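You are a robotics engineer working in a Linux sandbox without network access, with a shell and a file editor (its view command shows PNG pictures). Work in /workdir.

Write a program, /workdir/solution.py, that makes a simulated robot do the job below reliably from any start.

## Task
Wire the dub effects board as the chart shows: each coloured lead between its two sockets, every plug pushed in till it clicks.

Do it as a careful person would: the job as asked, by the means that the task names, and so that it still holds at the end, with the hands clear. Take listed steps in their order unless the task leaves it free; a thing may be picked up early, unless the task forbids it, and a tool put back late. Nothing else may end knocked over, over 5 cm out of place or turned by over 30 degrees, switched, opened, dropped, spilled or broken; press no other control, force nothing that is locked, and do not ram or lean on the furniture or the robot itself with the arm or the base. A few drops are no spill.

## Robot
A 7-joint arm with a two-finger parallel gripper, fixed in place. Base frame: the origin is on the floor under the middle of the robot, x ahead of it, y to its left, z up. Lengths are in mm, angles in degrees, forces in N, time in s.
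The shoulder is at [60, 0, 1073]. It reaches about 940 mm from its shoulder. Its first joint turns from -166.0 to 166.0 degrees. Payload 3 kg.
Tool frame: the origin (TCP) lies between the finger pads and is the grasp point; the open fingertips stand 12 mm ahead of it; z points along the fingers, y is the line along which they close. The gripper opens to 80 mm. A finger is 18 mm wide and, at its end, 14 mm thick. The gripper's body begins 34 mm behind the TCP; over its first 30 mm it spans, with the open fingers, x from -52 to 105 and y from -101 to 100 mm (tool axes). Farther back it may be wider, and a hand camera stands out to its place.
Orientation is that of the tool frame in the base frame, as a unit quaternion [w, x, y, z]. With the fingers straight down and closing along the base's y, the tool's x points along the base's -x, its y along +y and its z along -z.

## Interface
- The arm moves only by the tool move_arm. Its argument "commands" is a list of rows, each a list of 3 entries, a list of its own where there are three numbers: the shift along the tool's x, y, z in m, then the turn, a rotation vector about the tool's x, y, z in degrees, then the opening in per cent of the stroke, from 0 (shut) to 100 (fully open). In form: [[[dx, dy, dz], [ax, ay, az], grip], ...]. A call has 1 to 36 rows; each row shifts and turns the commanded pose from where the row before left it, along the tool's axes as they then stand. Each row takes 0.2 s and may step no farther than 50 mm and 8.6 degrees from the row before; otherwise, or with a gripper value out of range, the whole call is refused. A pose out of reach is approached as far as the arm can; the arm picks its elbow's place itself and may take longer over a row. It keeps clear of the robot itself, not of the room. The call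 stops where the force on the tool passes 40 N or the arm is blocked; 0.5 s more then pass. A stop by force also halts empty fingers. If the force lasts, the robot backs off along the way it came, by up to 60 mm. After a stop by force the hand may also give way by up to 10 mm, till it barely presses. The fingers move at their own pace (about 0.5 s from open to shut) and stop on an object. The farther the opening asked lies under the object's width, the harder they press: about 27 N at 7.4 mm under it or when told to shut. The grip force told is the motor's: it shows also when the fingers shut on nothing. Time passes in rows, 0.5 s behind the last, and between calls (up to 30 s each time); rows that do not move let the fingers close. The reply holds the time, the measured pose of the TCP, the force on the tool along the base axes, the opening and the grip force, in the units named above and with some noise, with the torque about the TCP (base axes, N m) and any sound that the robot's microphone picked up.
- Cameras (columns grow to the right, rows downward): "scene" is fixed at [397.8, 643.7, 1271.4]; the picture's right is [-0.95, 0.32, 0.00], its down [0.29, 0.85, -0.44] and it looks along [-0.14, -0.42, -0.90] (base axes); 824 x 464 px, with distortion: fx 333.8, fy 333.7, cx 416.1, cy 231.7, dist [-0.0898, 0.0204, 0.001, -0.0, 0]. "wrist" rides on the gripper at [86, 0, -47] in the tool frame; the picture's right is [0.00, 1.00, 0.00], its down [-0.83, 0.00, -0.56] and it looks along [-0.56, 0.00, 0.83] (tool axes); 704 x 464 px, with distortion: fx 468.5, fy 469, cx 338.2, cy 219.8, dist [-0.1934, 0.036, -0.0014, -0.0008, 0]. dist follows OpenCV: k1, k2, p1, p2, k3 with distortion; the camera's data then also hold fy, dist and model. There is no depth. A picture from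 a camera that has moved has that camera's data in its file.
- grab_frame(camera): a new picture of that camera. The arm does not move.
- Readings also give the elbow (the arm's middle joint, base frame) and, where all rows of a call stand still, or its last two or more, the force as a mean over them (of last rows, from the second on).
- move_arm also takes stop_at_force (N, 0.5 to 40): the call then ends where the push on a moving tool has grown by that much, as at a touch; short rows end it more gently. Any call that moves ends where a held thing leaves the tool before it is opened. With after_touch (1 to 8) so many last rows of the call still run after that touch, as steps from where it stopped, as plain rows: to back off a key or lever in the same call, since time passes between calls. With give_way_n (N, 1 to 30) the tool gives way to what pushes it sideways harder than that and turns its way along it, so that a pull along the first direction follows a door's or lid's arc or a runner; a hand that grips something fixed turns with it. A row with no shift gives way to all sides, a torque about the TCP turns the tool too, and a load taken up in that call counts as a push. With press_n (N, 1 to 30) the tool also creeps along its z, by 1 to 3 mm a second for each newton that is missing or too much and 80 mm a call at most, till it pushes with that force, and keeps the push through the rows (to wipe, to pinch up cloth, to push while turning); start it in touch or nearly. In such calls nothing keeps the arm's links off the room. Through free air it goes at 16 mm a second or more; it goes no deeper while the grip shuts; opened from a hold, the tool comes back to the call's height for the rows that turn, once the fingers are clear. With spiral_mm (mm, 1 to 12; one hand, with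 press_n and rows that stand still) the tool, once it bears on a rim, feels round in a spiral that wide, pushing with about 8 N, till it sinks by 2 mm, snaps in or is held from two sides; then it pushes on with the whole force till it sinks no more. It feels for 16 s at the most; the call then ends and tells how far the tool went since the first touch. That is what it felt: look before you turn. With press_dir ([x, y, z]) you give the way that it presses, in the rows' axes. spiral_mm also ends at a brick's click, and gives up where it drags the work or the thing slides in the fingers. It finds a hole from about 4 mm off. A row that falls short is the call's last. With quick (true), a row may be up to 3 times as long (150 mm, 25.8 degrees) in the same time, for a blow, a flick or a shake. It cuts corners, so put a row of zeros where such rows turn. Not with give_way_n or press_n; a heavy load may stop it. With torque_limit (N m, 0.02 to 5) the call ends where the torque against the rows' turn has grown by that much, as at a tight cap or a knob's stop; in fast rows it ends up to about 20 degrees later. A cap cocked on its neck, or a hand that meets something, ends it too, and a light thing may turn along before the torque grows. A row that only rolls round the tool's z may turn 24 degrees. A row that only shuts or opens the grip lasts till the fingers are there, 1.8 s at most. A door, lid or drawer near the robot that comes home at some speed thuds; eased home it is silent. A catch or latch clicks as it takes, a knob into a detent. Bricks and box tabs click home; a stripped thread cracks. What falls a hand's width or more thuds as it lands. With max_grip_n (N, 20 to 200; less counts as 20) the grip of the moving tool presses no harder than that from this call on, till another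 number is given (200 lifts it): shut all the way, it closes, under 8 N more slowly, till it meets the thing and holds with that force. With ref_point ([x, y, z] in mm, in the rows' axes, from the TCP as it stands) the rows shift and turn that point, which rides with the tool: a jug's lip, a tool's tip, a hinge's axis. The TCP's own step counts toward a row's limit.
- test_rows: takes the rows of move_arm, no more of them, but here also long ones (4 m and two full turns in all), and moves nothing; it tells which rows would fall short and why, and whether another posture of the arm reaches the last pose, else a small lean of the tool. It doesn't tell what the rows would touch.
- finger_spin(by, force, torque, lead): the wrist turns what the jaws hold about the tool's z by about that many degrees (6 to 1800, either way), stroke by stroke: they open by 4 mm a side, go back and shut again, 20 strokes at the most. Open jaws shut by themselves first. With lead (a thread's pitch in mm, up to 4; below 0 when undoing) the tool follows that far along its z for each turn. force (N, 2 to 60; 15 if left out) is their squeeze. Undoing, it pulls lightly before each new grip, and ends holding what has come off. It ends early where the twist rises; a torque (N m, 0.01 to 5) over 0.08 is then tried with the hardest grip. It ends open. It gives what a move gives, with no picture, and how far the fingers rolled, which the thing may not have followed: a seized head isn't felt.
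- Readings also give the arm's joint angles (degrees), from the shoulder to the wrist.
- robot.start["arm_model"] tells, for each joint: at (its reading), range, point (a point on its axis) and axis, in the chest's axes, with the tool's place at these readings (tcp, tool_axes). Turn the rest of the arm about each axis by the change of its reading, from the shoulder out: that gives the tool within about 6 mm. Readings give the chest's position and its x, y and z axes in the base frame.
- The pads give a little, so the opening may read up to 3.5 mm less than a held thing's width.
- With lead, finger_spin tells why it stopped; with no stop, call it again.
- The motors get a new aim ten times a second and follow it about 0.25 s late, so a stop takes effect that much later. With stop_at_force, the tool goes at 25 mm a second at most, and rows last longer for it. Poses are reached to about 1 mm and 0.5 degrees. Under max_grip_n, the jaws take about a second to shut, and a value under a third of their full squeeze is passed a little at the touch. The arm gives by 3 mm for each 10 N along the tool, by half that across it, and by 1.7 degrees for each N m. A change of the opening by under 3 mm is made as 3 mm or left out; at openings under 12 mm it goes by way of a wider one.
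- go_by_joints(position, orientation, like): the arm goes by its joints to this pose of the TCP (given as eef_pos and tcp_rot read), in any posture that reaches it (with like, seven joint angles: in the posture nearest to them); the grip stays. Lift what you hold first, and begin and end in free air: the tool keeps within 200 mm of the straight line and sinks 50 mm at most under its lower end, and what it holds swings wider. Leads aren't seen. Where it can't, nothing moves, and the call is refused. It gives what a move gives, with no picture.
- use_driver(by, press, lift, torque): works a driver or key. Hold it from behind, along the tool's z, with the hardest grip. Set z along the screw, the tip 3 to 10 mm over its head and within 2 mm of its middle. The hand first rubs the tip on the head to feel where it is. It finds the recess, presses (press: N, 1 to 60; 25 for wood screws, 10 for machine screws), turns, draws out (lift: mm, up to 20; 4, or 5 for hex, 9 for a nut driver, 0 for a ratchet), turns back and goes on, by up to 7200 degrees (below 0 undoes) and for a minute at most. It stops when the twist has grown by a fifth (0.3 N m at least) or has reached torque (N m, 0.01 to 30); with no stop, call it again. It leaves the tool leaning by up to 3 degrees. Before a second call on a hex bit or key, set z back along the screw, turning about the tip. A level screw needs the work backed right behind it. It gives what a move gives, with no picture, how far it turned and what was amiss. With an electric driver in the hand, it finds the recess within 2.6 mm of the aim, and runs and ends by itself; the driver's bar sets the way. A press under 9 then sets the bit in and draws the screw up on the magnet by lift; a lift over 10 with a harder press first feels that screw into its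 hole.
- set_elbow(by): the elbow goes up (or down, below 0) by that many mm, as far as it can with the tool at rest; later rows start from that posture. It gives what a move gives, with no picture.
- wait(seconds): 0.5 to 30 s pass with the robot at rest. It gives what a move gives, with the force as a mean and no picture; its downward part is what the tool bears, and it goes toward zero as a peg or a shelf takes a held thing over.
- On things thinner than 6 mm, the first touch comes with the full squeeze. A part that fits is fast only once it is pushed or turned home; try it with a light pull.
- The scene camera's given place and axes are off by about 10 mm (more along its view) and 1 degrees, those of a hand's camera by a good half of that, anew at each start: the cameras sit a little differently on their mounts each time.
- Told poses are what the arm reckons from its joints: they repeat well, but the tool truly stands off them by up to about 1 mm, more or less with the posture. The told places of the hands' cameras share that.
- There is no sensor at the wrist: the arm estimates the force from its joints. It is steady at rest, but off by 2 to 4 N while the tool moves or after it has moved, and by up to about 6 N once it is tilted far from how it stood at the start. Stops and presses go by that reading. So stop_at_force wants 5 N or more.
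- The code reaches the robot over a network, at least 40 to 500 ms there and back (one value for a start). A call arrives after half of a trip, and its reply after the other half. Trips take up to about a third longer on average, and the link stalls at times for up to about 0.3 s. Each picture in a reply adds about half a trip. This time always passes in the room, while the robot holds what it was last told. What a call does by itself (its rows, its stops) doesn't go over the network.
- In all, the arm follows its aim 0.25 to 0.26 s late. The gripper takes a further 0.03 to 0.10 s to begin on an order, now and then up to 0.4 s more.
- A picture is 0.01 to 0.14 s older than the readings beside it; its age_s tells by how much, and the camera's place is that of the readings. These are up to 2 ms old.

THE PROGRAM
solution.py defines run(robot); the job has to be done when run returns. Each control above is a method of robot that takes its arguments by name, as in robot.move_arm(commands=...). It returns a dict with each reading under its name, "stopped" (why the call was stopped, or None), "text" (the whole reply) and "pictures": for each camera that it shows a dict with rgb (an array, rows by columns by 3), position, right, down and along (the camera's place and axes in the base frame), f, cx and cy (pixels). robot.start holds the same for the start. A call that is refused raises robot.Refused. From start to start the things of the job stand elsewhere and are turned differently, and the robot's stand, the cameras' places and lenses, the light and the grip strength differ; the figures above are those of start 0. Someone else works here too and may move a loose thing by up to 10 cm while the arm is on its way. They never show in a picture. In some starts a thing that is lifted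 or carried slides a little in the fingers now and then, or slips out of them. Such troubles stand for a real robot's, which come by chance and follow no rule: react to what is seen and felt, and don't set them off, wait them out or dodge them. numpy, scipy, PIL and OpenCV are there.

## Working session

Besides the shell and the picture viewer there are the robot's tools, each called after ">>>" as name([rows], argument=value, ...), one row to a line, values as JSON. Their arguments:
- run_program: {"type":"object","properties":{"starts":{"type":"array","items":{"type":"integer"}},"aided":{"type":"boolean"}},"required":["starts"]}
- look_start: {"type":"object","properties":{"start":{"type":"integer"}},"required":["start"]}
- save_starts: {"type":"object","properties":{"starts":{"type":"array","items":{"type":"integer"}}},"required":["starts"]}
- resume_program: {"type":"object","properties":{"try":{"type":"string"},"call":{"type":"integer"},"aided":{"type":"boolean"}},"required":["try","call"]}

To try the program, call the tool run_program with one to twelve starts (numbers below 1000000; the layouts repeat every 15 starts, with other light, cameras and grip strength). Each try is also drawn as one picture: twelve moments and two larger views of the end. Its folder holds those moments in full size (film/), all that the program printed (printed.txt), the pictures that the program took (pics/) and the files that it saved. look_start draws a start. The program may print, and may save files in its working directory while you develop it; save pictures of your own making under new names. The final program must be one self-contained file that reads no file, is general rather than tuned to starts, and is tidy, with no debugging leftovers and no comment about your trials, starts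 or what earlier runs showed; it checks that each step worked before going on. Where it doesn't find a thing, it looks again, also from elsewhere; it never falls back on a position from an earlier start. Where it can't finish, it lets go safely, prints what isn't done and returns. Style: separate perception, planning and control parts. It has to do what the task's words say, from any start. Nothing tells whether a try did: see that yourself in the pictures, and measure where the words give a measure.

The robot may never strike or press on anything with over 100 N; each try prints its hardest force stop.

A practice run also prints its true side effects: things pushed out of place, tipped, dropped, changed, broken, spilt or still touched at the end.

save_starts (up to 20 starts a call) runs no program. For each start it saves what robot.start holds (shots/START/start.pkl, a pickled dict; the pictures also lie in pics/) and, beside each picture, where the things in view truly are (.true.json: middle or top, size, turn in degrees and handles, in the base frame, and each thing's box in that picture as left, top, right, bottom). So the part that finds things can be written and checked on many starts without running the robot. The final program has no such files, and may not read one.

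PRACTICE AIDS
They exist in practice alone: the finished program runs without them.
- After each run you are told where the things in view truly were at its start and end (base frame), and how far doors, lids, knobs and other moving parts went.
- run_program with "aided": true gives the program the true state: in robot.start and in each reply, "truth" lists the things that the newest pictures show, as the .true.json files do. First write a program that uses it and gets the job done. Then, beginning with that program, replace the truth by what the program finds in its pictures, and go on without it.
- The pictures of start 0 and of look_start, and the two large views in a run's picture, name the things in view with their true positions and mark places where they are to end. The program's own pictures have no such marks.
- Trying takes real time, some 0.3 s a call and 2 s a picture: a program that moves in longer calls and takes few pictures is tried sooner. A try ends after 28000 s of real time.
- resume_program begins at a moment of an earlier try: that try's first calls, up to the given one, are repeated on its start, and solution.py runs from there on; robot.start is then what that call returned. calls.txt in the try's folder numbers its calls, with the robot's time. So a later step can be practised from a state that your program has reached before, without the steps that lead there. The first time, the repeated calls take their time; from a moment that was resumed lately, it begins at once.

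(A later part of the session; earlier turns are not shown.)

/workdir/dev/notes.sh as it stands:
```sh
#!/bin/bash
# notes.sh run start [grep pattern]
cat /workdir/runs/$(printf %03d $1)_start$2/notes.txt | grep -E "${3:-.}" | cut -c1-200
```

```bash
cd /workdir && for s in 2 3 4 5 6 7 8; do echo "=== $s"; dev/notes.sh 15 $s | grep -E "SETBACK|!|False|slide-?[1-9]|inspect|put_down|make_sure|grip_|pull_out" | grep -v "  snap" | sed 's/move_arm stopped in//; s/the force on the tool//; s/changed by as much as was aske//' | cut -c1-160; done
```

```text
=== 2
[53]    !  row 6:    t107 at(-111,-1,56) F(0,0,-1) gap13.9 q(30,20,21,137,-5,24,-80)
[82] pick open34 slide35 cost4.4 yaw138 dz-0.4 t167 at(-303,-41,17) F(1,1,0) gap13.6 q(44,31,28,128,-32,27,-176)
[87] SETBACK stand_upright the plug sits badly in the fingers t173 at(-303,-41,68) F(0,0,0) gap13.6 q(40,24,33,130,-25,32,-181)
[90]    !  row 12:  changed by as much as was ask  t188 at(-306,32,11) F(3,-6,0) gap13.6 q(81,36,-9,116,10,30,20)
[92] put_down t192 at(-309,31,71) F(-1,1,1) gap44.5 q(82,28,-10,117,8,36,22)
[238]    !  row 4:    t482 at(-394,-102,-28) F(0,1,2) gap28.2 q(95,35,-6,127,11,19,104)
[238] SETBACK pick_up/pick something is in the fingers' way t482 at(-394,-102,-28) F(0,1,2) gap28.2 q(95,35,-6,127,11,19,104)
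[252] pick open28 slide48 cost3.6 yaw-160 dz0.0 t521 at(-364,-92,11) F(-1,1,0) gap13.6 q(97,28,-12,131,14,22,99)
[523] inspect 10 {} [] (65,-1,9) (-56,80,9) (112,80,9) (157,-1,8) (-118,0,8) (-66,-1,8) (118,-1,8) (55,80,8) (-27,-1,8) (-112,79,9)
=== 3
[76]    !  row 5:    t130 at(-311,-76,-27) F(1,1,0) gap27.8 q(60,33,13,132,-25,17,94)
[78] pick open28 slide-12 cost1.5 yaw-132 dz0.7 t132 at(-310,-77,12) F(1,0,0) gap13.8 q(58,27,17,134,-22,21,91)
[144]    !  row 6:    t248 at(111,1,56) F(1,1,0) gap14.0 q(33,21,-4,134,-12,24,85)
[350] grip_standing t598 at(-57,80,30) F(-2,2,6) gap14.0 q(43,31,4,120,-3,30,-86)
[350] grip_in t598 at(-57,80,30) F(-2,2,6) gap14.0 q(43,31,4,120,-3,30,-86)
[356]    ! move_arm  pop t602 at(-58,81,53) F(-2,0,1) gap14.0 q(43,28,4,120,-3,32,-86)
[357] pull_out t604 at(-58,80,101) F(0,0,-1) gap13.8 q(44,22,3,121,-2,37,-87)
[417]    !  row 7:    t721 at(74,0,56) F(0,-1,0) gap14.0 q(4,22,26,134,-8,28,-99)
[445]    !  row 1:  passed its limit at 40 N (the   t763 at(346,-59,-27) F(1,1,0) gap13.8 q(-8,40,10,116,-16,25,-1)
[535] inspect 10 {} [] (-56,81,10) (66,0,10) (112,81,11) (157,0,10) (-66,0,10) (-118,0,10) (55,81,10) (118,0,10) (-112,80,10) (-26,0,11)
=== 4
[81] SETBACK stand_upright the plug sits badly in the fingers t142 at(-300,16,43) F(-1,0,0) gap13.6 q(62,43,17,98,-17,42,-183)
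[86] put_down t154 at(-240,-30,35) F(0,0,-1) gap44.6 q(59,34,16,115,-17,33,-184)
[99]    !  row 9:    t190 at(-283,91,-23) F(1,0,1) gap28.5 q(70,58,4,78,-5,44,-174)
[99] SETBACK pick_up/pick something is in the fingers' way t190 at(-283,91,-23) F(1,0,1) gap28.5 q(70,58,4,78,-5,44,-174)
[112]    !  row 3:    t228 at(-272,71,-27) F(0,1,1) gap28.2 q(70,55,4,85,-5,40,-174)
[112] SETBACK pick_up/pick something is in the fingers' way t228 at(-272,71,-27) F(0,1,1) gap28.2 q(70,55,4,85,-5,40,-174)
[123]    !  row 10:  changed by as much as was ask  t263 at(-279,81,-23) F(-1,0,1) gap28.2 q(69,56,5,82,-6,42,-174)
[123] SETBACK pick_up/pick something is in the fingers' way t263 at(-279,81,-23) F(-1,0,1) gap28.2 q(69,56,5,82,-6,42,-174)
[135]    !  row 4:    t301 at(-269,62,-27) F(-2,-4,2) gap27.6 q(69,53,6,88,-7,39,-173)
[135] SETBACK pick_up/pick something is in the fingers' way t301 at(-269,62,-27) F(-2,-4,2) gap27.6 q(69,53,6,88,-7,39,-173)
[147]    !  row 10:  changed by as much as was ask  t338 at(-288,103,-23) F(-2,0,1) gap27.9 q(69,61,6,73,-6,47,-174)
[147] SETBACK pick_up/pick something is in the fingers' way t338 at(-288,103,-23) F(-2,0,1) gap27.9 q(69,61,6,73,-6,47,-174)
[158]    !  row 8:    t372 at(-293,113,-22) F(0,0,-1) gap27.6 q(70,63,5,68,-6,49,-174)
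[158] SETBACK pick_up/pick something is in the fingers' way t372 at(-293,113,-22) F(0,0,-1) gap27.6 q(70,63,5,68,-6,49,-174)
[196]    !  row 7:    t456 at(112,0,54) F(-1,-1,-1) gap13.9 q(83,32,-40,126,25,31,70)
[241]    !  row 7:    t533 at(52,79,52) F(0,0,-1) gap13.9 q(87,45,-42,108,31,41,74)
[431]    !  row 8:    t874 at(68,0,55) F(-1,-1,0) gap13.9 q(33,24,10,127,-7,29,-87)
[543] inspect 9 {} [] (66,0,10) (-56,80,10) (112,79,10) (157,-1,10) (-118,0,10) (-280,92,-31) (55,80,10) (118,0,11) (-26,0,10) (-112,81,11)
[594] inspect 10 {} [] (66,0,10) (-56,80,10) (112,79,10) (157,-1,10) (-118,0,10) (-67,0,10) (55,80,10) (118,0,11) (-26,0,10) (-112,80,11)
=== 5
[261] SETBACK pick_up/pick the fingers don't hold just a plug's barrel t446 at(354,-6,-27) F(-2,0,4) gap16.4 q(0,45,7,106,-9,30,-81)
[266] put_down t454 at(265,10,36) F(0,0,-3) gap45.3 q(5,32,9,117,-9,32,-72)
[391]    !  row 6:    t670 at(74,1,52) F(1,1,0) gap14.0 q(12,22,18,133,3,29,-108)
[513] inspect 10 {} [] (66,-1,9) (-56,80,9) (157,-1,9) (113,80,9) (-118,0,10) (-66,0,9) (56,80,9) (118,-1,9) (-26,0,9) (-112,81,9)
=== 6
[30]    !  row 13:  changed by as much as was ask  t49 at(-225,-3,-27) F(-1,-1,2) gap21.9 q(60,30,6,137,-13,13,26)
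[30] SETBACK pick_up/pick something is in the fingers' way t49 at(-225,-3,-27) F(-1,-1,2) gap21.9 q(60,30,6,137,-13,13,26)
[44] pick open22 slide-24 cost4.4 yaw-84 dz0.4 t81 at(-224,-10,11) F(1,-1,-2) gap13.4 q(58,23,8,140,-11,17,25)
[91] pick open28 slide-36 cost2.4 yaw-139 dz1.1 t167 at(-325,-33,12) F(0,0,0) gap13.9 q(60,27,16,134,-20,21,98)
[96] SETBACK stand_upright the plug sits badly in the fingers t172 at(-326,-33,62) F(0,1,0) gap13.9 q(57,20,21,135,-15,27,94)
[101] put_down t186 at(-240,-31,36) F(1,-1,-1) gap44.9 q(42,20,24,142,-24,21,43)
[113]    !  row 10:  changed by as much as was ask  t211 at(-260,-134,-27) F(0,0,2) gap27.9 q(76,24,2,154,-11,2,56)
[157]    !  row 1:  passed its limit at 40 N (the   t283 at(254,74,-27) F(0,1,0) gap20.2 q(29,42,-12,113,18,27,-71)
[182]    !  row 5:    t329 at(111,0,62) F(1,-1,1) gap13.9 q(65,18,-35,142,18,23,61)
[187]    !  row 6:    t334 at(113,-3,62) F(0,0,2) gap13.9 q(65,18,-34,143,18,23,60)
[192]    !  row 6:    t339 at(113,2,62) F(1,0,0) gap13.9 q(65,18,-34,142,18,23,61)
[197]    !  row 7:    t345 at(108,0,62) F(2,-1,0) gap13.9 q(65,18,-34,143,17,23,62)
[202]    !  row 7:    t350 at(115,-1,61) F(-1,0,3) gap13.9 q(64,18,-34,142,18,23,60)
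[207]    !  row 7:    t356 at(110,-2,61) F(0,0,1) gap13.9 q(64,17,-34,143,17,23,61)
[212]    !  row 6:    t361 at(110,2,61) F(1,1,2) gap13.9 q(64,18,-33,142,17,23,61)
[217]    !  row 7:    t367 at(116,-1,61) F(1,0,2) gap13.9 q(63,18,-34,142,17,23,61)
[222]    !  row 9:    t372 at(106,0,61) F(0,0,0) gap13.9 q(64,17,-33,143,16,23,62)
[226] SETBACK insert/feed_pin the pin didn't find the socket t376 at(106,0,67) F(2,1,-2) gap13.9 q(65,16,-34,143,15,24,63)
[335]    !  row 7:    t568 at(150,0,56) F(-1,0,1) gap13.9 q(-8,19,28,139,-32,25,92)
[552]    !  row 1:  passed its limit at 40 N (the   t939 at(-296,1,-27) F(1,1,0) gap19.6 q(73,33,1,130,-1,17,66)
[590] push_home FILTER OUT False t997 at(-19,-1,30) F(4,2,4) gap13.9 q(26,18,14,146,-3,17,-92)
[593] grip_standing t1000 at(-27,0,32) F(0,-2,3) gap13.9 q(32,17,9,146,-9,17,-84)
[602] push_home FILTER OUT False t1016 at(-27,-1,28) F(4,3,2) gap13.9 q(31,18,10,146,-10,16,-84)
[610] pull_out t1023 at(-28,0,105) F(0,0,-2) gap13.9 q(29,5,15,147,-3,28,-89)
[637] inspect 10 {} [] (65,0,11) (-56,79,9) (157,0,9) (111,80,11) (-66,0,9) (-119,-1,9) (55,79,9) (118,0,9) (-27,0,9) (-112,79,9)
=== 7
[99]    !  row 7:    t166 at(-61,0,53) F(-1,0,1) gap14.0 q(32,26,19,126,-9,28,-78)
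[310]    !  row 1:  passed its limit at 40 N (the   t509 at(-407,-27,-27) F(0,0,0) gap13.5 q(79,50,5,95,-7,35,54)
[335]    !  row 6:    t555 at(-49,80,56) F(-2,1,2) gap14.0 q(28,37,22,108,-13,37,-78)
[359] grip_standing t593 at(-57,80,31) F(-4,0,7) gap13.8 q(49,38,2,107,-2,35,-82)
[359] grip_in t593 at(-57,80,31) F(-4,0,7) gap13.8 q(49,38,2,107,-2,35,-82)
[365]    ! move_arm  pop t597 at(-57,80,53) F(-1,-1,-1) gap13.8 q(49,35,3,108,-3,37,-82)
[366] pull_out t599 at(-57,79,102) F(0,1,-2) gap13.8 q(48,29,3,109,-3,42,-82)
[388] push_home CH 2 False t647 at(-50,79,60) F(2,4,8) gap13.8 q(47,34,4,109,-1,37,-84)
[389] pull_out t649 at(-49,78,105) F(0,0,-1) gap13.8 q(46,29,4,109,-1,42,-84)
[407] push_home CH 2 False t678 at(-52,77,60) F(3,2,6) gap13.8 q(52,33,-1,110,1,36,-55)
[408] pull_out t680 at(-51,74,106) F(1,0,-2) gap13.8 q(51,28,0,110,1,42,-55)
[426] push_home CH 2 False t708 at(-49,83,60) F(3,2,8) gap13.8 q(42,35,8,107,-4,39,-112)
[427] pull_out t710 at(-48,81,104) F(1,0,-1) gap13.8 q(41,30,9,108,-4,44,-112)
[427] SETBACK insert the plug didn't go in t710 at(-48,81,104) F(1,0,-1) gap13.8 q(41,30,9,108,-4,44,-112)
[430]    !  row 10:  changed by as much as was ask  t730 at(-264,91,20) F(0,0,2) gap13.8 q(58,49,12,89,-13,44,-89)
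[432] put_down t733 at(-264,90,80) F(0,0,-1) gap44.8 q(56,42,14,91,-12,48,-89)
[439] inspect 6 {} [] (-260,-95,-32) (-247,49,-32) (112,79,10) (158,0,9) (-119,-1,9) (-66,-1,9) (55,80,10) (117,-1,9) (373,23,-33) (412,12,-33)
[517]    !  row 7:    t881 at(69,0,52) F(1,0,2) gap14.0 q(28,25,10,126,1,30,-99)
[522]    !  row 6:    t886 at(69,3,54) F(0,0,2) gap14.0 q(27,26,11,125,1,30,-99)
[574]    !  row 6:    t977 at(-106,81,56) F(1,0,1) gap14.0 q(52,35,3,107,7,37,-86)
[591] push_home CH 1 False t998 at(-108,79,29) F(2,4,7) gap14.0 q(52,38,4,107,7,33,-87)
[594] grip_standing t1001 at(-111,80,32) F(3,-1,3) gap14.0 q(57,38,-1,106,2,36,-80)
[627] grip_standing t1060 at(-113,81,32) F(-2,0,8) gap13.8 q(63,39,-7,105,8,37,-84)
[627] grip_in t1060 at(-113,81,32) F(-2,0,8) gap13.8 q(63,39,-7,105,8,37,-84)
[633]    ! move_arm  pop t1064 at(-113,80,53) F(-3,-1,-1) gap13.8 q(63,36,-7,106,8,38,-84)
[634] pull_out t1066 at(-113,80,101) F(1,0,-1) gap13.8 q(63,31,-8,106,6,43,-83)
[660] push_home CH 1 False t1116 at(-114,80,34) F(1,4,7) gap13.8 q(61,38,-5,106,7,36,-84)
[663] grip_standing t1120 at(-113,80,35) F(2,2,3) gap13.8 q(61,38,-5,105,6,37,-83)
[722] inspect 10 {} [('yellow', 'CH 1')] (65,-1,9) (-56,79,10) (112,79,10) (157,-1,9) (-118,-1,9) (-66,-1,9) (55,80,10) (117,-1,9) (-112,79,10) (-27,-1,10)
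[734] grip_standing t1236 at(-113,79,37) F(0,-1,2) gap13.8 q(23,46,36,103,-38,44,-56)
[734] grip_in t1236 at(-113,79,37) F(0,-1,2) gap13.8 q(23,46,36,103,-38,44,-56)
[738] push_home CH 1 False t1240 at(-113,79,36) F(4,5,5) gap13.8 q(23,46,36,104,-38,44,-56)
[743] make_sure t1252 at(-113,78,210) F(1,0,0) gap23.8 q(54,21,2,104,-1,55,-78)
=== 8
[121]    !  row 10:  changed by as much as was ask  t234 at(255,44,-23) F(0,-2,3) gap21.6 q(34,54,-21,90,27,41,-68)
[121] SETBACK pick_up/pick something is in the fingers' way t234 at(255,44,-23) F(0,-2,3) gap21.6 q(34,54,-21,90,27,41,-68)
[136] pick open22 slide24 cost3.7 yaw-67 dz0.3 t271 at(254,44,12) F(0,-1,3) gap13.6 q(14,47,1,93,-1,40,-52)
[186] pick open28 slide-12 cost1.5 yaw9 dz0.1 t369 at(316,-17,18) F(0,-1,3) gap13.8 q(2,44,7,98,-7,39,-131)
[232]    !  row 8:    t461 at(-360,-8,-28) F(-2,-4,4) gap33.5 q(42,47,29,109,-40,34,-168)
[232] SETBACK pick_up/pick something is in the fingers' way t461 at(-360,-8,-28) F(-2,-4,4) gap33.5 q(42,47,29,109,-40,34,-168)
[248] pick open34 slide-23 cost4.1 yaw130 dz0.3 t509 at(-377,3,12) F(-1,-2,3) gap13.8 q(72,38,0,109,0,32,-193)
[330] push_home RETURN False t669 at(113,79,25) F(5,2,7) gap13.9 q(48,44,-22,101,20,38,62)
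[333] grip_standing t674 at(111,80,34) F(0,-2,2) gap13.9 q(46,43,-20,100,21,40,60)
[342] push_home RETURN False t691 at(112,79,34) F(4,2,6) gap13.9 q(45,42,-19,101,20,39,60)
[349] pull_out t699 at(113,78,105) F(0,-2,2) gap13.9 q(47,35,-22,101,17,47,62)
[569] inspect 10 {} [] (-57,79,9) (66,-1,10) (158,-1,10) (112,79,9) (-118,-1,10) (-66,-1,9) (55,79,9) (118,-1,10) (-112,79,9) (-26,-1,9)
```

```bash
cd /workdir && dev/notes.sh 15 9 | grep -v -E "snap|lay_out|feed_pin|swing_upright t|recover|height_in" | sed 's/move_arm stopped in//; s/the force on the tool//; s/changed by as much as was aske//' | cut -c1-150 | awk '/look_round white/{p=1} /look_round green/{p=0} /inspect/{p=1} p' | head -90
```

```text
[290] look_round white (-331,-23,-32) [] T:(-370,-40,-33)t90 (-355,-36,-33)t90
[295] look_round white (-330,0,0) [] T:(-370,-40,-33)t90 (-355,-36,-33)t90
[299] look_round white (330,0,0) [] T:(-370,-40,-33)t90 (-355,-36,-33)t90
[304] look_round white (0,20,0) ['(-141,4,17)h152d53s0.70', '(41,164,-18)h-59d-42s0.58'] T:(-370,-40,-33)t90 (-355,-36,-33)t90
[306] plug_again None T:(-370,-40,-33)t90 (-355,-36,-33)t90
[306] SETBACK pick_up the plug isn't where it was seen t646 at(-135,0,138) F(1,0,1) gap37.2 q(58,6,11,139,-2,36,118)
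[313] inspect 4 {} [] (-460,16,-33) (-420,16,-32) (-370,-40,-33) (-355,-36,-33) (-65,1,9) (-117,1,9) (58,80,9) (119,0,9) (349,11,-33) (387,21,-33)
[317] look_round white (-138,2,23) [] T:(-370,-40,-33)t90 (-355,-36,-33)t90
[321] look_round white (-330,0,0) [] T:(-370,-40,-33)t90 (-355,-36,-33)t90
[326] look_round white (330,0,0) [] T:(-370,-40,-33)t90 (-355,-36,-33)t90
[331] look_round white (0,20,0) ['(-172,19,-24)h171d48s0.58'] T:(-370,-40,-33)t90 (-355,-36,-33)t90
[335] look_round white (-520,0,0) ['(-413,-83,95)h-3d68s0.63'] T:(-370,-40,-33)t90 (-355,-36,-33)t90
[337] plug_again None T:(-370,-40,-33)t90 (-355,-36,-33)t90
[337] SETBACK pick_up the plug isn't where it was seen t716 at(-417,-82,220) F(0,1,2) gap27.7 q(50,22,52,112,-21,56,-40)
[343] look_round white (-416,-83,101) [] T:(-370,-40,-33)t90 (-355,-36,-33)t90
[347] look_round white (-330,0,0) ['(-371,-40,-32)h-78d0s0.81', '(-360,-31,-9)h79d-35s0.59'] T:(-370,-40,-33)t90 (-355,-36,-33)t90
[349] plug_again (-360,-18,-9)h97d-35s0.68 T:(-370,-40,-33)t90 (-355,-36,-33)t90
[349] SETBACK pick_up the plug isn't where it was seen t744 at(-362,-41,94) F(1,0,1) gap37.8 q(98,22,-10,127,-71,12,-81)
[354] look_round white (-361,-36,-13) ['(-207,-64,108)h143d-71s0.60', '(-142,32,-29)h15d31s0.59'] T:(-370,-40,-33)t90 (-355,-36,-33)t90
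[356] plug_again (-193,-67,108)h-126d-71s0.53 T:(-370,-40,-33)t90 (-355,-36,-33)t90
[356] SETBACK pick_up the plug isn't where it was seen t771 at(-204,-65,207) F(-1,-1,1) gap28.3 q(136,-20,-68,160,-35,-2,-180)
[364] look_round white (-206,-65,101) ['(-354,-54,-8)h-86d13s0.60', '(-368,-43,-28)h-123d52s0.57'] T:(-370,-40,-33)t90 (-355,-36,-33)t90
[366] plug_again (-356,-47,-8)h-81d13s0.68 T:(-370,-40,-33)t90 (-355,-36,-33)t90
[368] plug_again (-355,-55,-7)h-81d10s0.62 T:(-370,-40,-33)t90 (-355,-36,-33)t90
[372] SETBACK pick_up/pick the fingers don't hold just a plug's barrel t809 at(-357,-42,-4) F(1,0,2) gap0.0 q(77,37,13,117,-18,28,49)
[378] look_round white (-357,-42,-4) ['(-173,5,6)h94d28s0.54'] T:(-370,-40,-33)t90 (-355,-36,-33)t90
[380] plug_again (-165,13,6)h106d28s0.38 T:(-370,-40,-33)t90 (-355,-36,-33)t90
[380] SETBACK pick_up the plug isn't where it was seen t834 at(-171,-10,123) F(0,0,1) gap27.7 q(59,8,14,138,-4,34,-154)
[387] inspect 4 {} [] (-460,16,-33) (-420,16,-32) (-370,-40,-33) (-355,-36,-33) (-65,1,9) (-117,1,9) (58,80,9) (119,0,9) (349,11,-33) (387,21,-33)
[392] look_round white (-172,-1,9) ['(-352,-40,-19)h-97d46s0.61', '(-166,4,9)h85d-14s0.58'] T:(-370,-40,-33)t90 (-355,-36,-33)t90
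[394] plug_again (-357,-42,-19)h-77d43s0.70 T:(-370,-40,-33)t90 (-355,-36,-33)t90
[396] plug_again (-358,-41,-19)h-75d45s0.66 T:(-370,-40,-33)t90 (-355,-36,-33)t90
[399] SETBACK pick_up/pick the fingers don't hold just a plug's barrel t875 at(-361,-32,-9) F(0,0,1) gap0.0 q(90,38,1,115,-1,27,32)
[405] look_round white (-361,-32,-9) [] T:(-370,-40,-33)t90 (-355,-36,-33)t90
[409] look_round white (-330,0,0) ['(-356,-36,-33)h-83d-1s0.81', '(-368,-41,-32)h-169d47s0.52'] T:(-370,-40,-33)t90 (-355,-36,-33)t90
[411] plug_again (-356,-36,-33)h-83d-2s0.84 T:(-370,-40,-33)t90 (-355,-36,-33)t90
[413] plug_again (-356,-36,-33)h-83d-2s0.85 T:(-370,-40,-33)t90 (-355,-36,-33)t90
[416]    !  row 9:  passed its limit at 40 N (the   t918 at(-353,-64,-27) F(0,-1,2) gap27.9 q(92,37,0,121,0,22,40)
[416] SETBACK pick_up/pick something is in the fingers' way t918 at(-353,-64,-27) F(0,-1,2) gap27.9 q(92,37,0,121,0,22,40)
[417] wire white ======== t928 at(-353,-64,210) F(0,0,1) gap27.9 q(90,9,2,121,0,50,40)
[633] inspect 8 {} [] (-54,80,9) (67,-1,9) (-369,-39,-33) (-353,-36,-33) (-65,1,9) (-117,1,9) (58,80,9) (119,0,9) (-26,0,9) (-111,81,9)
[633] wire blue ======== t1360 at(-56,-57,220) F(0,0,1) gap80.0 q(18,-27,48,152,16,44,58)
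[633] wire red ======== t1360 at(-56,-57,220) F(0,0,1) gap80.0 q(18,-27,48,152,16,44,58)
[638] look_round white (-357,-29,-33) ['(-370,-39,-32)h-74d-1s0.86', '(-356,-20,-32)h97d-1s0.69'] T:(-369,-39,-33)t90 (-353,-36,-33)t90
[640] plug_again (-370,-39,-32)h-74d-2s0.90 T:(-369,-39,-33)t90 (-353,-36,-33)t90
[642] plug_again (-370,-39,-32)h-74d-2s0.91 T:(-369,-39,-33)t90 (-353,-36,-33)t90
[645]    !  row 5:    t1385 at(-358,-79,-27) F(0,-1,-1) gap28.6 q(90,37,3,122,-6,22,36)
[645] SETBACK pick_up/pick something is in the fingers' way t1385 at(-358,-79,-27) F(0,-1,-1) gap28.6 q(90,37,3,122,-6,22,36)
[650] look_round white (-372,-32,-32) ['(-354,-35,-32)h-83d1s0.86', '(-371,-39,-32)h-74d-1s0.85'] T:(-369,-39,-33)t90 (-353,-36,-33)t90
[652] plug_again (-370,-39,-32)h-74d-1s0.91 T:(-369,-39,-33)t90 (-353,-36,-33)t90
[654] plug_again (-370,-39,-32)h-74d-1s0.90 T:(-369,-39,-33)t90 (-353,-36,-33)t90
[657]    !  row 4:  passed its limit at 40 N (the   t1417 at(-356,-95,-27) F(0,0,0) gap28.6 q(90,36,4,124,-6,20,39)
[657] SETBACK pick_up/pick something is in the fingers' way t1417 at(-356,-95,-27) F(0,0,0) gap28.6 q(90,36,4,124,-6,20,39)
[662] look_round white (-373,-32,-32) ['(-370,-39,-32)h-74d-2s0.87', '(-354,-36,-32)h-83d-2s0.86'] T:(-369,-39,-33)t90 (-353,-36,-33)t90
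[664] plug_again (-370,-39,-32)h-74d-3s0.92 T:(-369,-39,-33)t90 (-353,-36,-33)t90
[666] plug_again (-371,-39,-32)h-74d-2s0.90 T:(-369,-39,-33)t90 (-353,-36,-33)t90
[668]    !  row 9:    t1446 at(-385,8,-22) F(0,0,4) gap28.6 q(86,45,3,104,-5,31,32)
[668] SETBACK pick_up/pick something is in the fingers' way t1446 at(-385,8,-22) F(0,0,4) gap28.6 q(86,45,3,104,-5,31,32)
[673] look_round white (-372,-32,-32) ['(-354,-36,-32)h-84d-2s0.86', '(-370,-39,-32)h-74d-2s0.86'] T:(-369,-39,-33)t90 (-353,-37,-32)t90
[675] plug_again (-354,-37,-32)h-84d-3s0.90 T:(-369,-39,-33)t90 (-353,-37,-32)t90
[677] plug_again (-354,-37,-32)h-83d-3s0.90 T:(-369,-39,-33)t90 (-353,-37,-32)t90
[679]    !  row 8:    t1476 at(-361,15,-22) F(1,-1,3) gap28.1 q(85,43,2,107,-3,30,38)
[679] SETBACK pick_up/pick something is in the fingers' way t1476 at(-361,15,-22) F(1,-1,3) gap28.1 q(85,43,2,107,-3,30,38)
[684] look_round white (-355,-29,-32) ['(-371,-39,-32)h-75d1s0.86', '(-354,-36,-32)h-82d3s0.86'] T:(-369,-39,-32)t90 (-352,-36,-32)t90
[686] plug_again (-354,-37,-32)h-83d3s0.91 T:(-369,-39,-32)t90 (-352,-36,-32)t90
[687] END t1500 at(-355,-23,6) F(0,0,0) gap27.9 q(87,36,2,115,-3,29,39) cpu105
```

```bash
cd /workdir && ls && wc -l src/*.py && cat src/00_head.py src/10_geometry.py src/20_view.py
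```

```text
dev
pics
runs
shots
solution.py
src
start0
tmp
   60 src/00_head.py
  142 src/10_geometry.py
   98 src/20_view.py
  124 src/30_board.py
   45 src/35_chart.py
  284 src/40_plugs.py
   24 src/50_sockets.py
  240 src/60_plan.py
  114 src/70_arm.py
  193 src/80_hand.py
  354 src/90_job.py
 1678 total
"""Wire a dub effects board with five patch leads, as its chart shows.

The plugs lie flat and the sockets face up, and the hand is too bulky to make that quarter turn
with one fixed grip. So each plug is taken from above, swung upright between the finger pads by
easing its tip against the side of a pedal or of the mixer, and then pushed home till it clicks.

Parts: shapes, geometry, perception, planning, control, and the job that ties them together.
Lengths are in mm, angles in degrees, forces in N.
"""
from contextlib import suppress
from copy import copy
from dataclasses import dataclass
from itertools import product

import cv2
import numpy as np
from scipy.optimize import least_squares
from scipy.spatial.distance import cdist
from scipy.spatial.transform import Rotation

# ------------------------------------------------------------------------------------- shapes

COLOURS = ("red", "yellow", "green", "white", "blue")

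# The board in its own frame: u runs along the pedals' sockets from SAMPLER to ECHO, v from the
# pedals to the mixer, and heights count from the common top of the pedals and the mixer.
SOCKETS = {
    "SAMPLER IN": (-158, 0), "SAMPLER OUT": (-118, 0), "FILTER IN": (-66, 0), "FILTER OUT": (-26, 0),
    "SIREN GATE": (26, 0), "SIREN OUT": (66, 0), "ECHO IN": (118, 0), "ECHO OUT": (158, 0),
    "CH 1": (-112, 80), "CH 2": (-56, 80), "CH 3": (0, 80), "SEND": (56, 80), "RETURN": (112, 80),
}
DIALS = [(u, 118) for u in (-112, -56, 0, 56, 112)]
PEDAL_U = (-138, -46, 46, 138)
PEDAL_HALF_WIDTH, PEDAL_FRONT, PEDAL_BACK = 39, -97, 19
MIXER_HALF_WIDTH, MIXER_FRONT, MIXER_BACK = 148, 43, 153
PLATE_HALF_WIDTH, PLATE_FRONT, PLATE_BACK, PLATE_TOP = 194, -110, 178, -30
SWITCH_V, SWITCH_RADIUS, SWITCH_HEIGHT = -68, 8, 14
TABLE_TOP = -40
USUAL_TOP_HEIGHT = 770      # where the search for the board begins; the height is then measured
CHART_HALF_WIDTH, CHART_FOOT, CHART_SLOPE = 330, 185, 1.4       # the chart's stand, behind the mixer

# A plug, as radius over the distance from its tip: pin, barrel, boot.
PIN_LENGTH, PIN_RADIUS = 30.0, 3.17
BARREL_RADIUS, BOOT_RADIUS = 7.5, 4.5
PLUG_MIDDLE = 46.0
CORD_RADIUS = 2.4

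# The robot: the hand camera's nominal place and line of sight, and the hand, in the tool frame.
CAMERA_AT = np.array([86.0, 0.0, -47.0])
CAMERA_LOOKS = np.array([-0.562, 0.0, 0.827])
GRIP_POINT = np.array([0.0, 0.0, 5.7])      # where a plug's axis crosses the pads
FINGER_HALF_WIDTH, FINGER_THICKNESS, FINGER_END = 9.0, 14.0, 12.0
HAND_FACES = ((-31, 31, 101, -34), (-52, -28, 20, -38), (74, 105, 14, -38))     # x from, x to, half y, z
RELEASE_OPENING = 24.0
SHOULDER_AT = np.array([60.0, 0.0, 1073.0])
WRIST_MIDDLE, WRIST_PLAY = -45.0, 152.0
AXIAL_GIVE, SIDE_GIVE = 0.4, 0.25       # how far the arm yields to a newton

UP = np.array([0.0, 0.0, 1.0])


# ----------------------------------------------------------------------------------- geometry

def unit(v):
    v = np.asarray(v, float)
    return v / np.maximum(np.linalg.norm(v, axis=-1, keepdims=True), 1e-12)


def sind(angle):
    return np.sin(np.radians(angle))


def cosd(angle):
    return np.cos(np.radians(angle))


def wrap(angle):
    return (angle + 180.0) % 360.0 - 180.0


def heading(v):
    return float(np.degrees(np.arctan2(v[1], v[0])))


def level(yaw):
    """The level unit vector with this heading."""
    return np.array([cosd(yaw), sind(yaw), 0.0])


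def angle_between(a, b):
    return float(np.degrees(np.arccos(np.clip(unit(a) @ unit(b), -1, 1))))


def turn(axis, angle):
    return Rotation.from_rotvec(unit(axis) * np.radians(angle)).as_matrix()


def tool_axes(yaw, lean=0.0):
    """Fingers down, camera side towards `yaw`; a positive lean lowers the camera side."""
    x = level(yaw)
    return np.column_stack([x, np.cross(-UP, x), -UP]) @ turn([0, 1, 0], -lean)


def normals_of(axis):
    """Two unit vectors at right angles to `axis` and to each other."""
    first = unit(np.cross(axis, UP if abs(axis[2]) < 0.9 else [1.0, 0.0, 0.0]))
    return first, np.cross(axis, first)


@dataclass
class Pose:
    """A place and axes (as columns) in the base frame."""
    at: np.ndarray
    axes: np.ndarray

    def world(self, points):
        return np.asarray(points, float) @ self.axes.T + self.at

    def local(self, points):
        return (np.asarray(points, float) - self.at) @ self.axes

    def shifted(self, by):
        return Pose(self.at + by, self.axes)

    def turned(self, axis, angle, about):
        spin = turn(axis, angle)
        return Pose(about + spin @ (self.at - about), spin @ self.axes)

    def raised_to(self, z):
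        return self.shifted(UP * max(0.0, z - self.at[2]))

    @property
    def yaw(self):
        return heading(np.cross(self.axes[:, 1], -UP))

    @property
    def lean(self):
        return float(np.degrees(np.arcsin(-self.axes[2, 0])))


class Board(Pose):
    def __init__(self, origin, yaw):
        super().__init__(np.asarray(origin, float), turn(UP, yaw))

    @property
    def yaw(self):
        return heading(self.axes[:, 0])

    def inward(self, side):
        """The heading from the board's left (-1) or right (1) side to its middle."""
        return self.yaw + 90.0 * (1 + side)

    def point(self, u, v, height=0.0):
        return self.world([u, v, height])

    def socket(self, name):
        return self.point(*SOCKETS[name])

    @property
    def table_z(self):
        return self.at[2] + TABLE_TOP


@dataclass
class Plug:
    """A plug's tip, and its axis, which points from the cord to the tip."""
    tip: np.ndarray
    axis: np.ndarray
    score: float = 0.0

    def at(self, s):
        """The point(s) on the axis `s` behind the tip."""
        return self.tip - np.multiply.outer(s, self.axis)

    @property
    def middle(self):
        return self.at(PLUG_MIDDLE)

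    @property
    def swing(self):
        """In the tool frame: how far the plug points to the camera's side from straight ahead."""
        return heading(self.axis[[2, 0]])

    @property
    def reach(self):
        """In the tool frame: how far the tip stands out from the grip."""
        return float((self.tip - GRIP_POINT) @ self.axis)

    @property
    def offset(self):
        """In the tool frame: how far the axis passes from the pads' middle, towards the camera."""
        return float(np.cross(self.axis, self.tip - GRIP_POINT)[1])

    def seen_from(self, pose):
        return Plug(pose.local(self.tip), self.axis @ pose.axes, self.score)


def held_as(swing, reach, offset):
    """A plug in the tool frame; arrays of the three measures give arrays of tips and axes."""
    axis = np.stack([sind(swing), np.zeros_like(swing), cosd(swing)], -1)
    return Plug(GRIP_POINT + (reach * axis.T).T + (offset * axis[..., ::-1].T).T * [1, 0, -1], axis)


# ---------------------------------------------------------------------- perception: pictures

class View:
    """One picture with its camera.

    `mount` corrects the told place by a shift and a turn (rad); `table` is the table's colour.
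    """

    def __init__(self, picture, mount=np.zeros(6), table=None):
        self.table = table
        self.rgb = np.asarray(picture["rgb"])
        left, _, right = np.linalg.svd(np.column_stack([picture[k] for k in ("right", "down", "along")]))
        self.told = Pose(np.array(picture["position"], float), left @ right)
        self.focal = np.array([picture["f"], picture.get("fy", picture["f"])], float)
        self.centre = np.array([picture["cx"], picture["cy"]], float)
        self.dist = np.array(picture.get("dist", np.zeros(5)), float)
        self.smooth = np.sqrt(cv2.GaussianBlur(self.rgb.astype(np.float32), (0, 0), 0.7) + 4)
        self.linear = cv2.GaussianBlur((self.rgb.astype(np.float32) / 255) ** 2.2, (0, 0), 0.7)
        self.masks = {}
        self.remount(mount)

    def remount(self, mount):
        self.at = self.told.world(mount[:3])
        self.axes = self.told.axes @ Rotation.from_rotvec(mount[3:]).as_matrix()
        return self

    def seen_from(self, pose):
        """The same picture with its camera placed in another frame."""
        view = copy(self)
        view.at, view.axes = pose.local(self.at), pose.axes.T @ self.axes
        return view

    def pixels(self, points):
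        """Where points show in the picture; those far outside the field land far outside it."""
        local = (np.asarray(points, float) - self.at) @ self.axes
        depth = np.maximum(local[..., 2], 1e-3)
        x, y = local[..., 0] / depth, local[..., 1] / depth
        k1, k2, p1, p2, k3 = self.dist
        r2 = np.minimum(x * x + y * y, 3.0)
        gain = 1 + r2 * (k1 + r2 * (k2 + r2 * k3))
        bent = np.stack([x * gain + 2 * p1 * x * y + p2 * (r2 + 2 * x * x),
                         y * gain + 2 * p2 * x * y + p1 * (r2 + 2 * y * y)], -1)
        return np.clip(bent * self.focal + self.centre, -9000, 9000)

    def rays(self, pixels):
        matrix = np.array([[self.focal[0], 0, self.centre[0]], [0, self.focal[1], self.centre[1]], [0, 0, 1]])
        flat = cv2.undistortPointsIter(np.asarray(pixels, float).reshape(-1, 1, 2), matrix, self.dist,
                                       None, None, (3, 30, 1e-8)).reshape(-1, 2)
        return unit(np.column_stack([flat, np.ones(len(flat))]) @ self.axes.T)

    def on_level(self, pixels, z):
        rays = self.rays(pixels)
        return self.at + rays * ((z - self.at[2]) / np.minimum(rays[:, 2], -1e-3))[:, None]

    def inside(self, pixels, margin=0):
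        height, width = self.rgb.shape[:2]
        return ((pixels[..., 0] >= margin) & (pixels[..., 0] <= width - 1 - margin)
                & (pixels[..., 1] >= margin) & (pixels[..., 1] <= height - 1 - margin))

    def unwarp(self, image, points):
        """The image's values at a grid of points in space."""
        return sample(image, self.pixels(points))


def sample(image, pixels, outside=0.0):
    """Interpolated values of an image at an array of pixels of any shape."""
    flat = np.asarray(pixels, np.float32).reshape(-1, 2)
    count = len(flat)
    flat = np.pad(flat, ((0, -count % 1024), (0, 0))).reshape(-1, 1024, 2)
    values = cv2.remap(image, flat, None, cv2.INTER_LINEAR, borderValue=(outside,) * 4)
    return values.reshape((-1,) + image.shape[2:])[:count].reshape(pixels.shape[:-1] + image.shape[2:])


def grid(frame, us, vs, height=0.0):
    """Points of a frame's plane: rows follow `vs`, columns `us`."""
    u, v = np.meshgrid(us, vs)
    return frame.world(np.stack([u, v, np.full_like(u, height, float)], -1))


def ramp(value, low, high):
    return np.clip((value - low) / (high - low), 0.0, 1.0).astype(np.float32)


def hue_sat_value(rgb):
    hsv = cv2.cvtColor(np.asarray(rgb, np.float32) / 255, cv2.COLOR_RGB2HSV)
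    return hsv[..., 0], hsv[..., 1], hsv[..., 2]


def near_hue(hue, middle, full, none):
    return ramp(np.abs(wrap(hue - middle)), none, full)


def tint_of(rgb):
    """How blue and how green colours are, whatever their brightness."""
    red, green, blue = np.moveaxis(np.log(np.asarray(rgb, np.float32) + 2), -1, 0)
    return np.stack([blue - red, green - (red + blue) / 2], -1)
```

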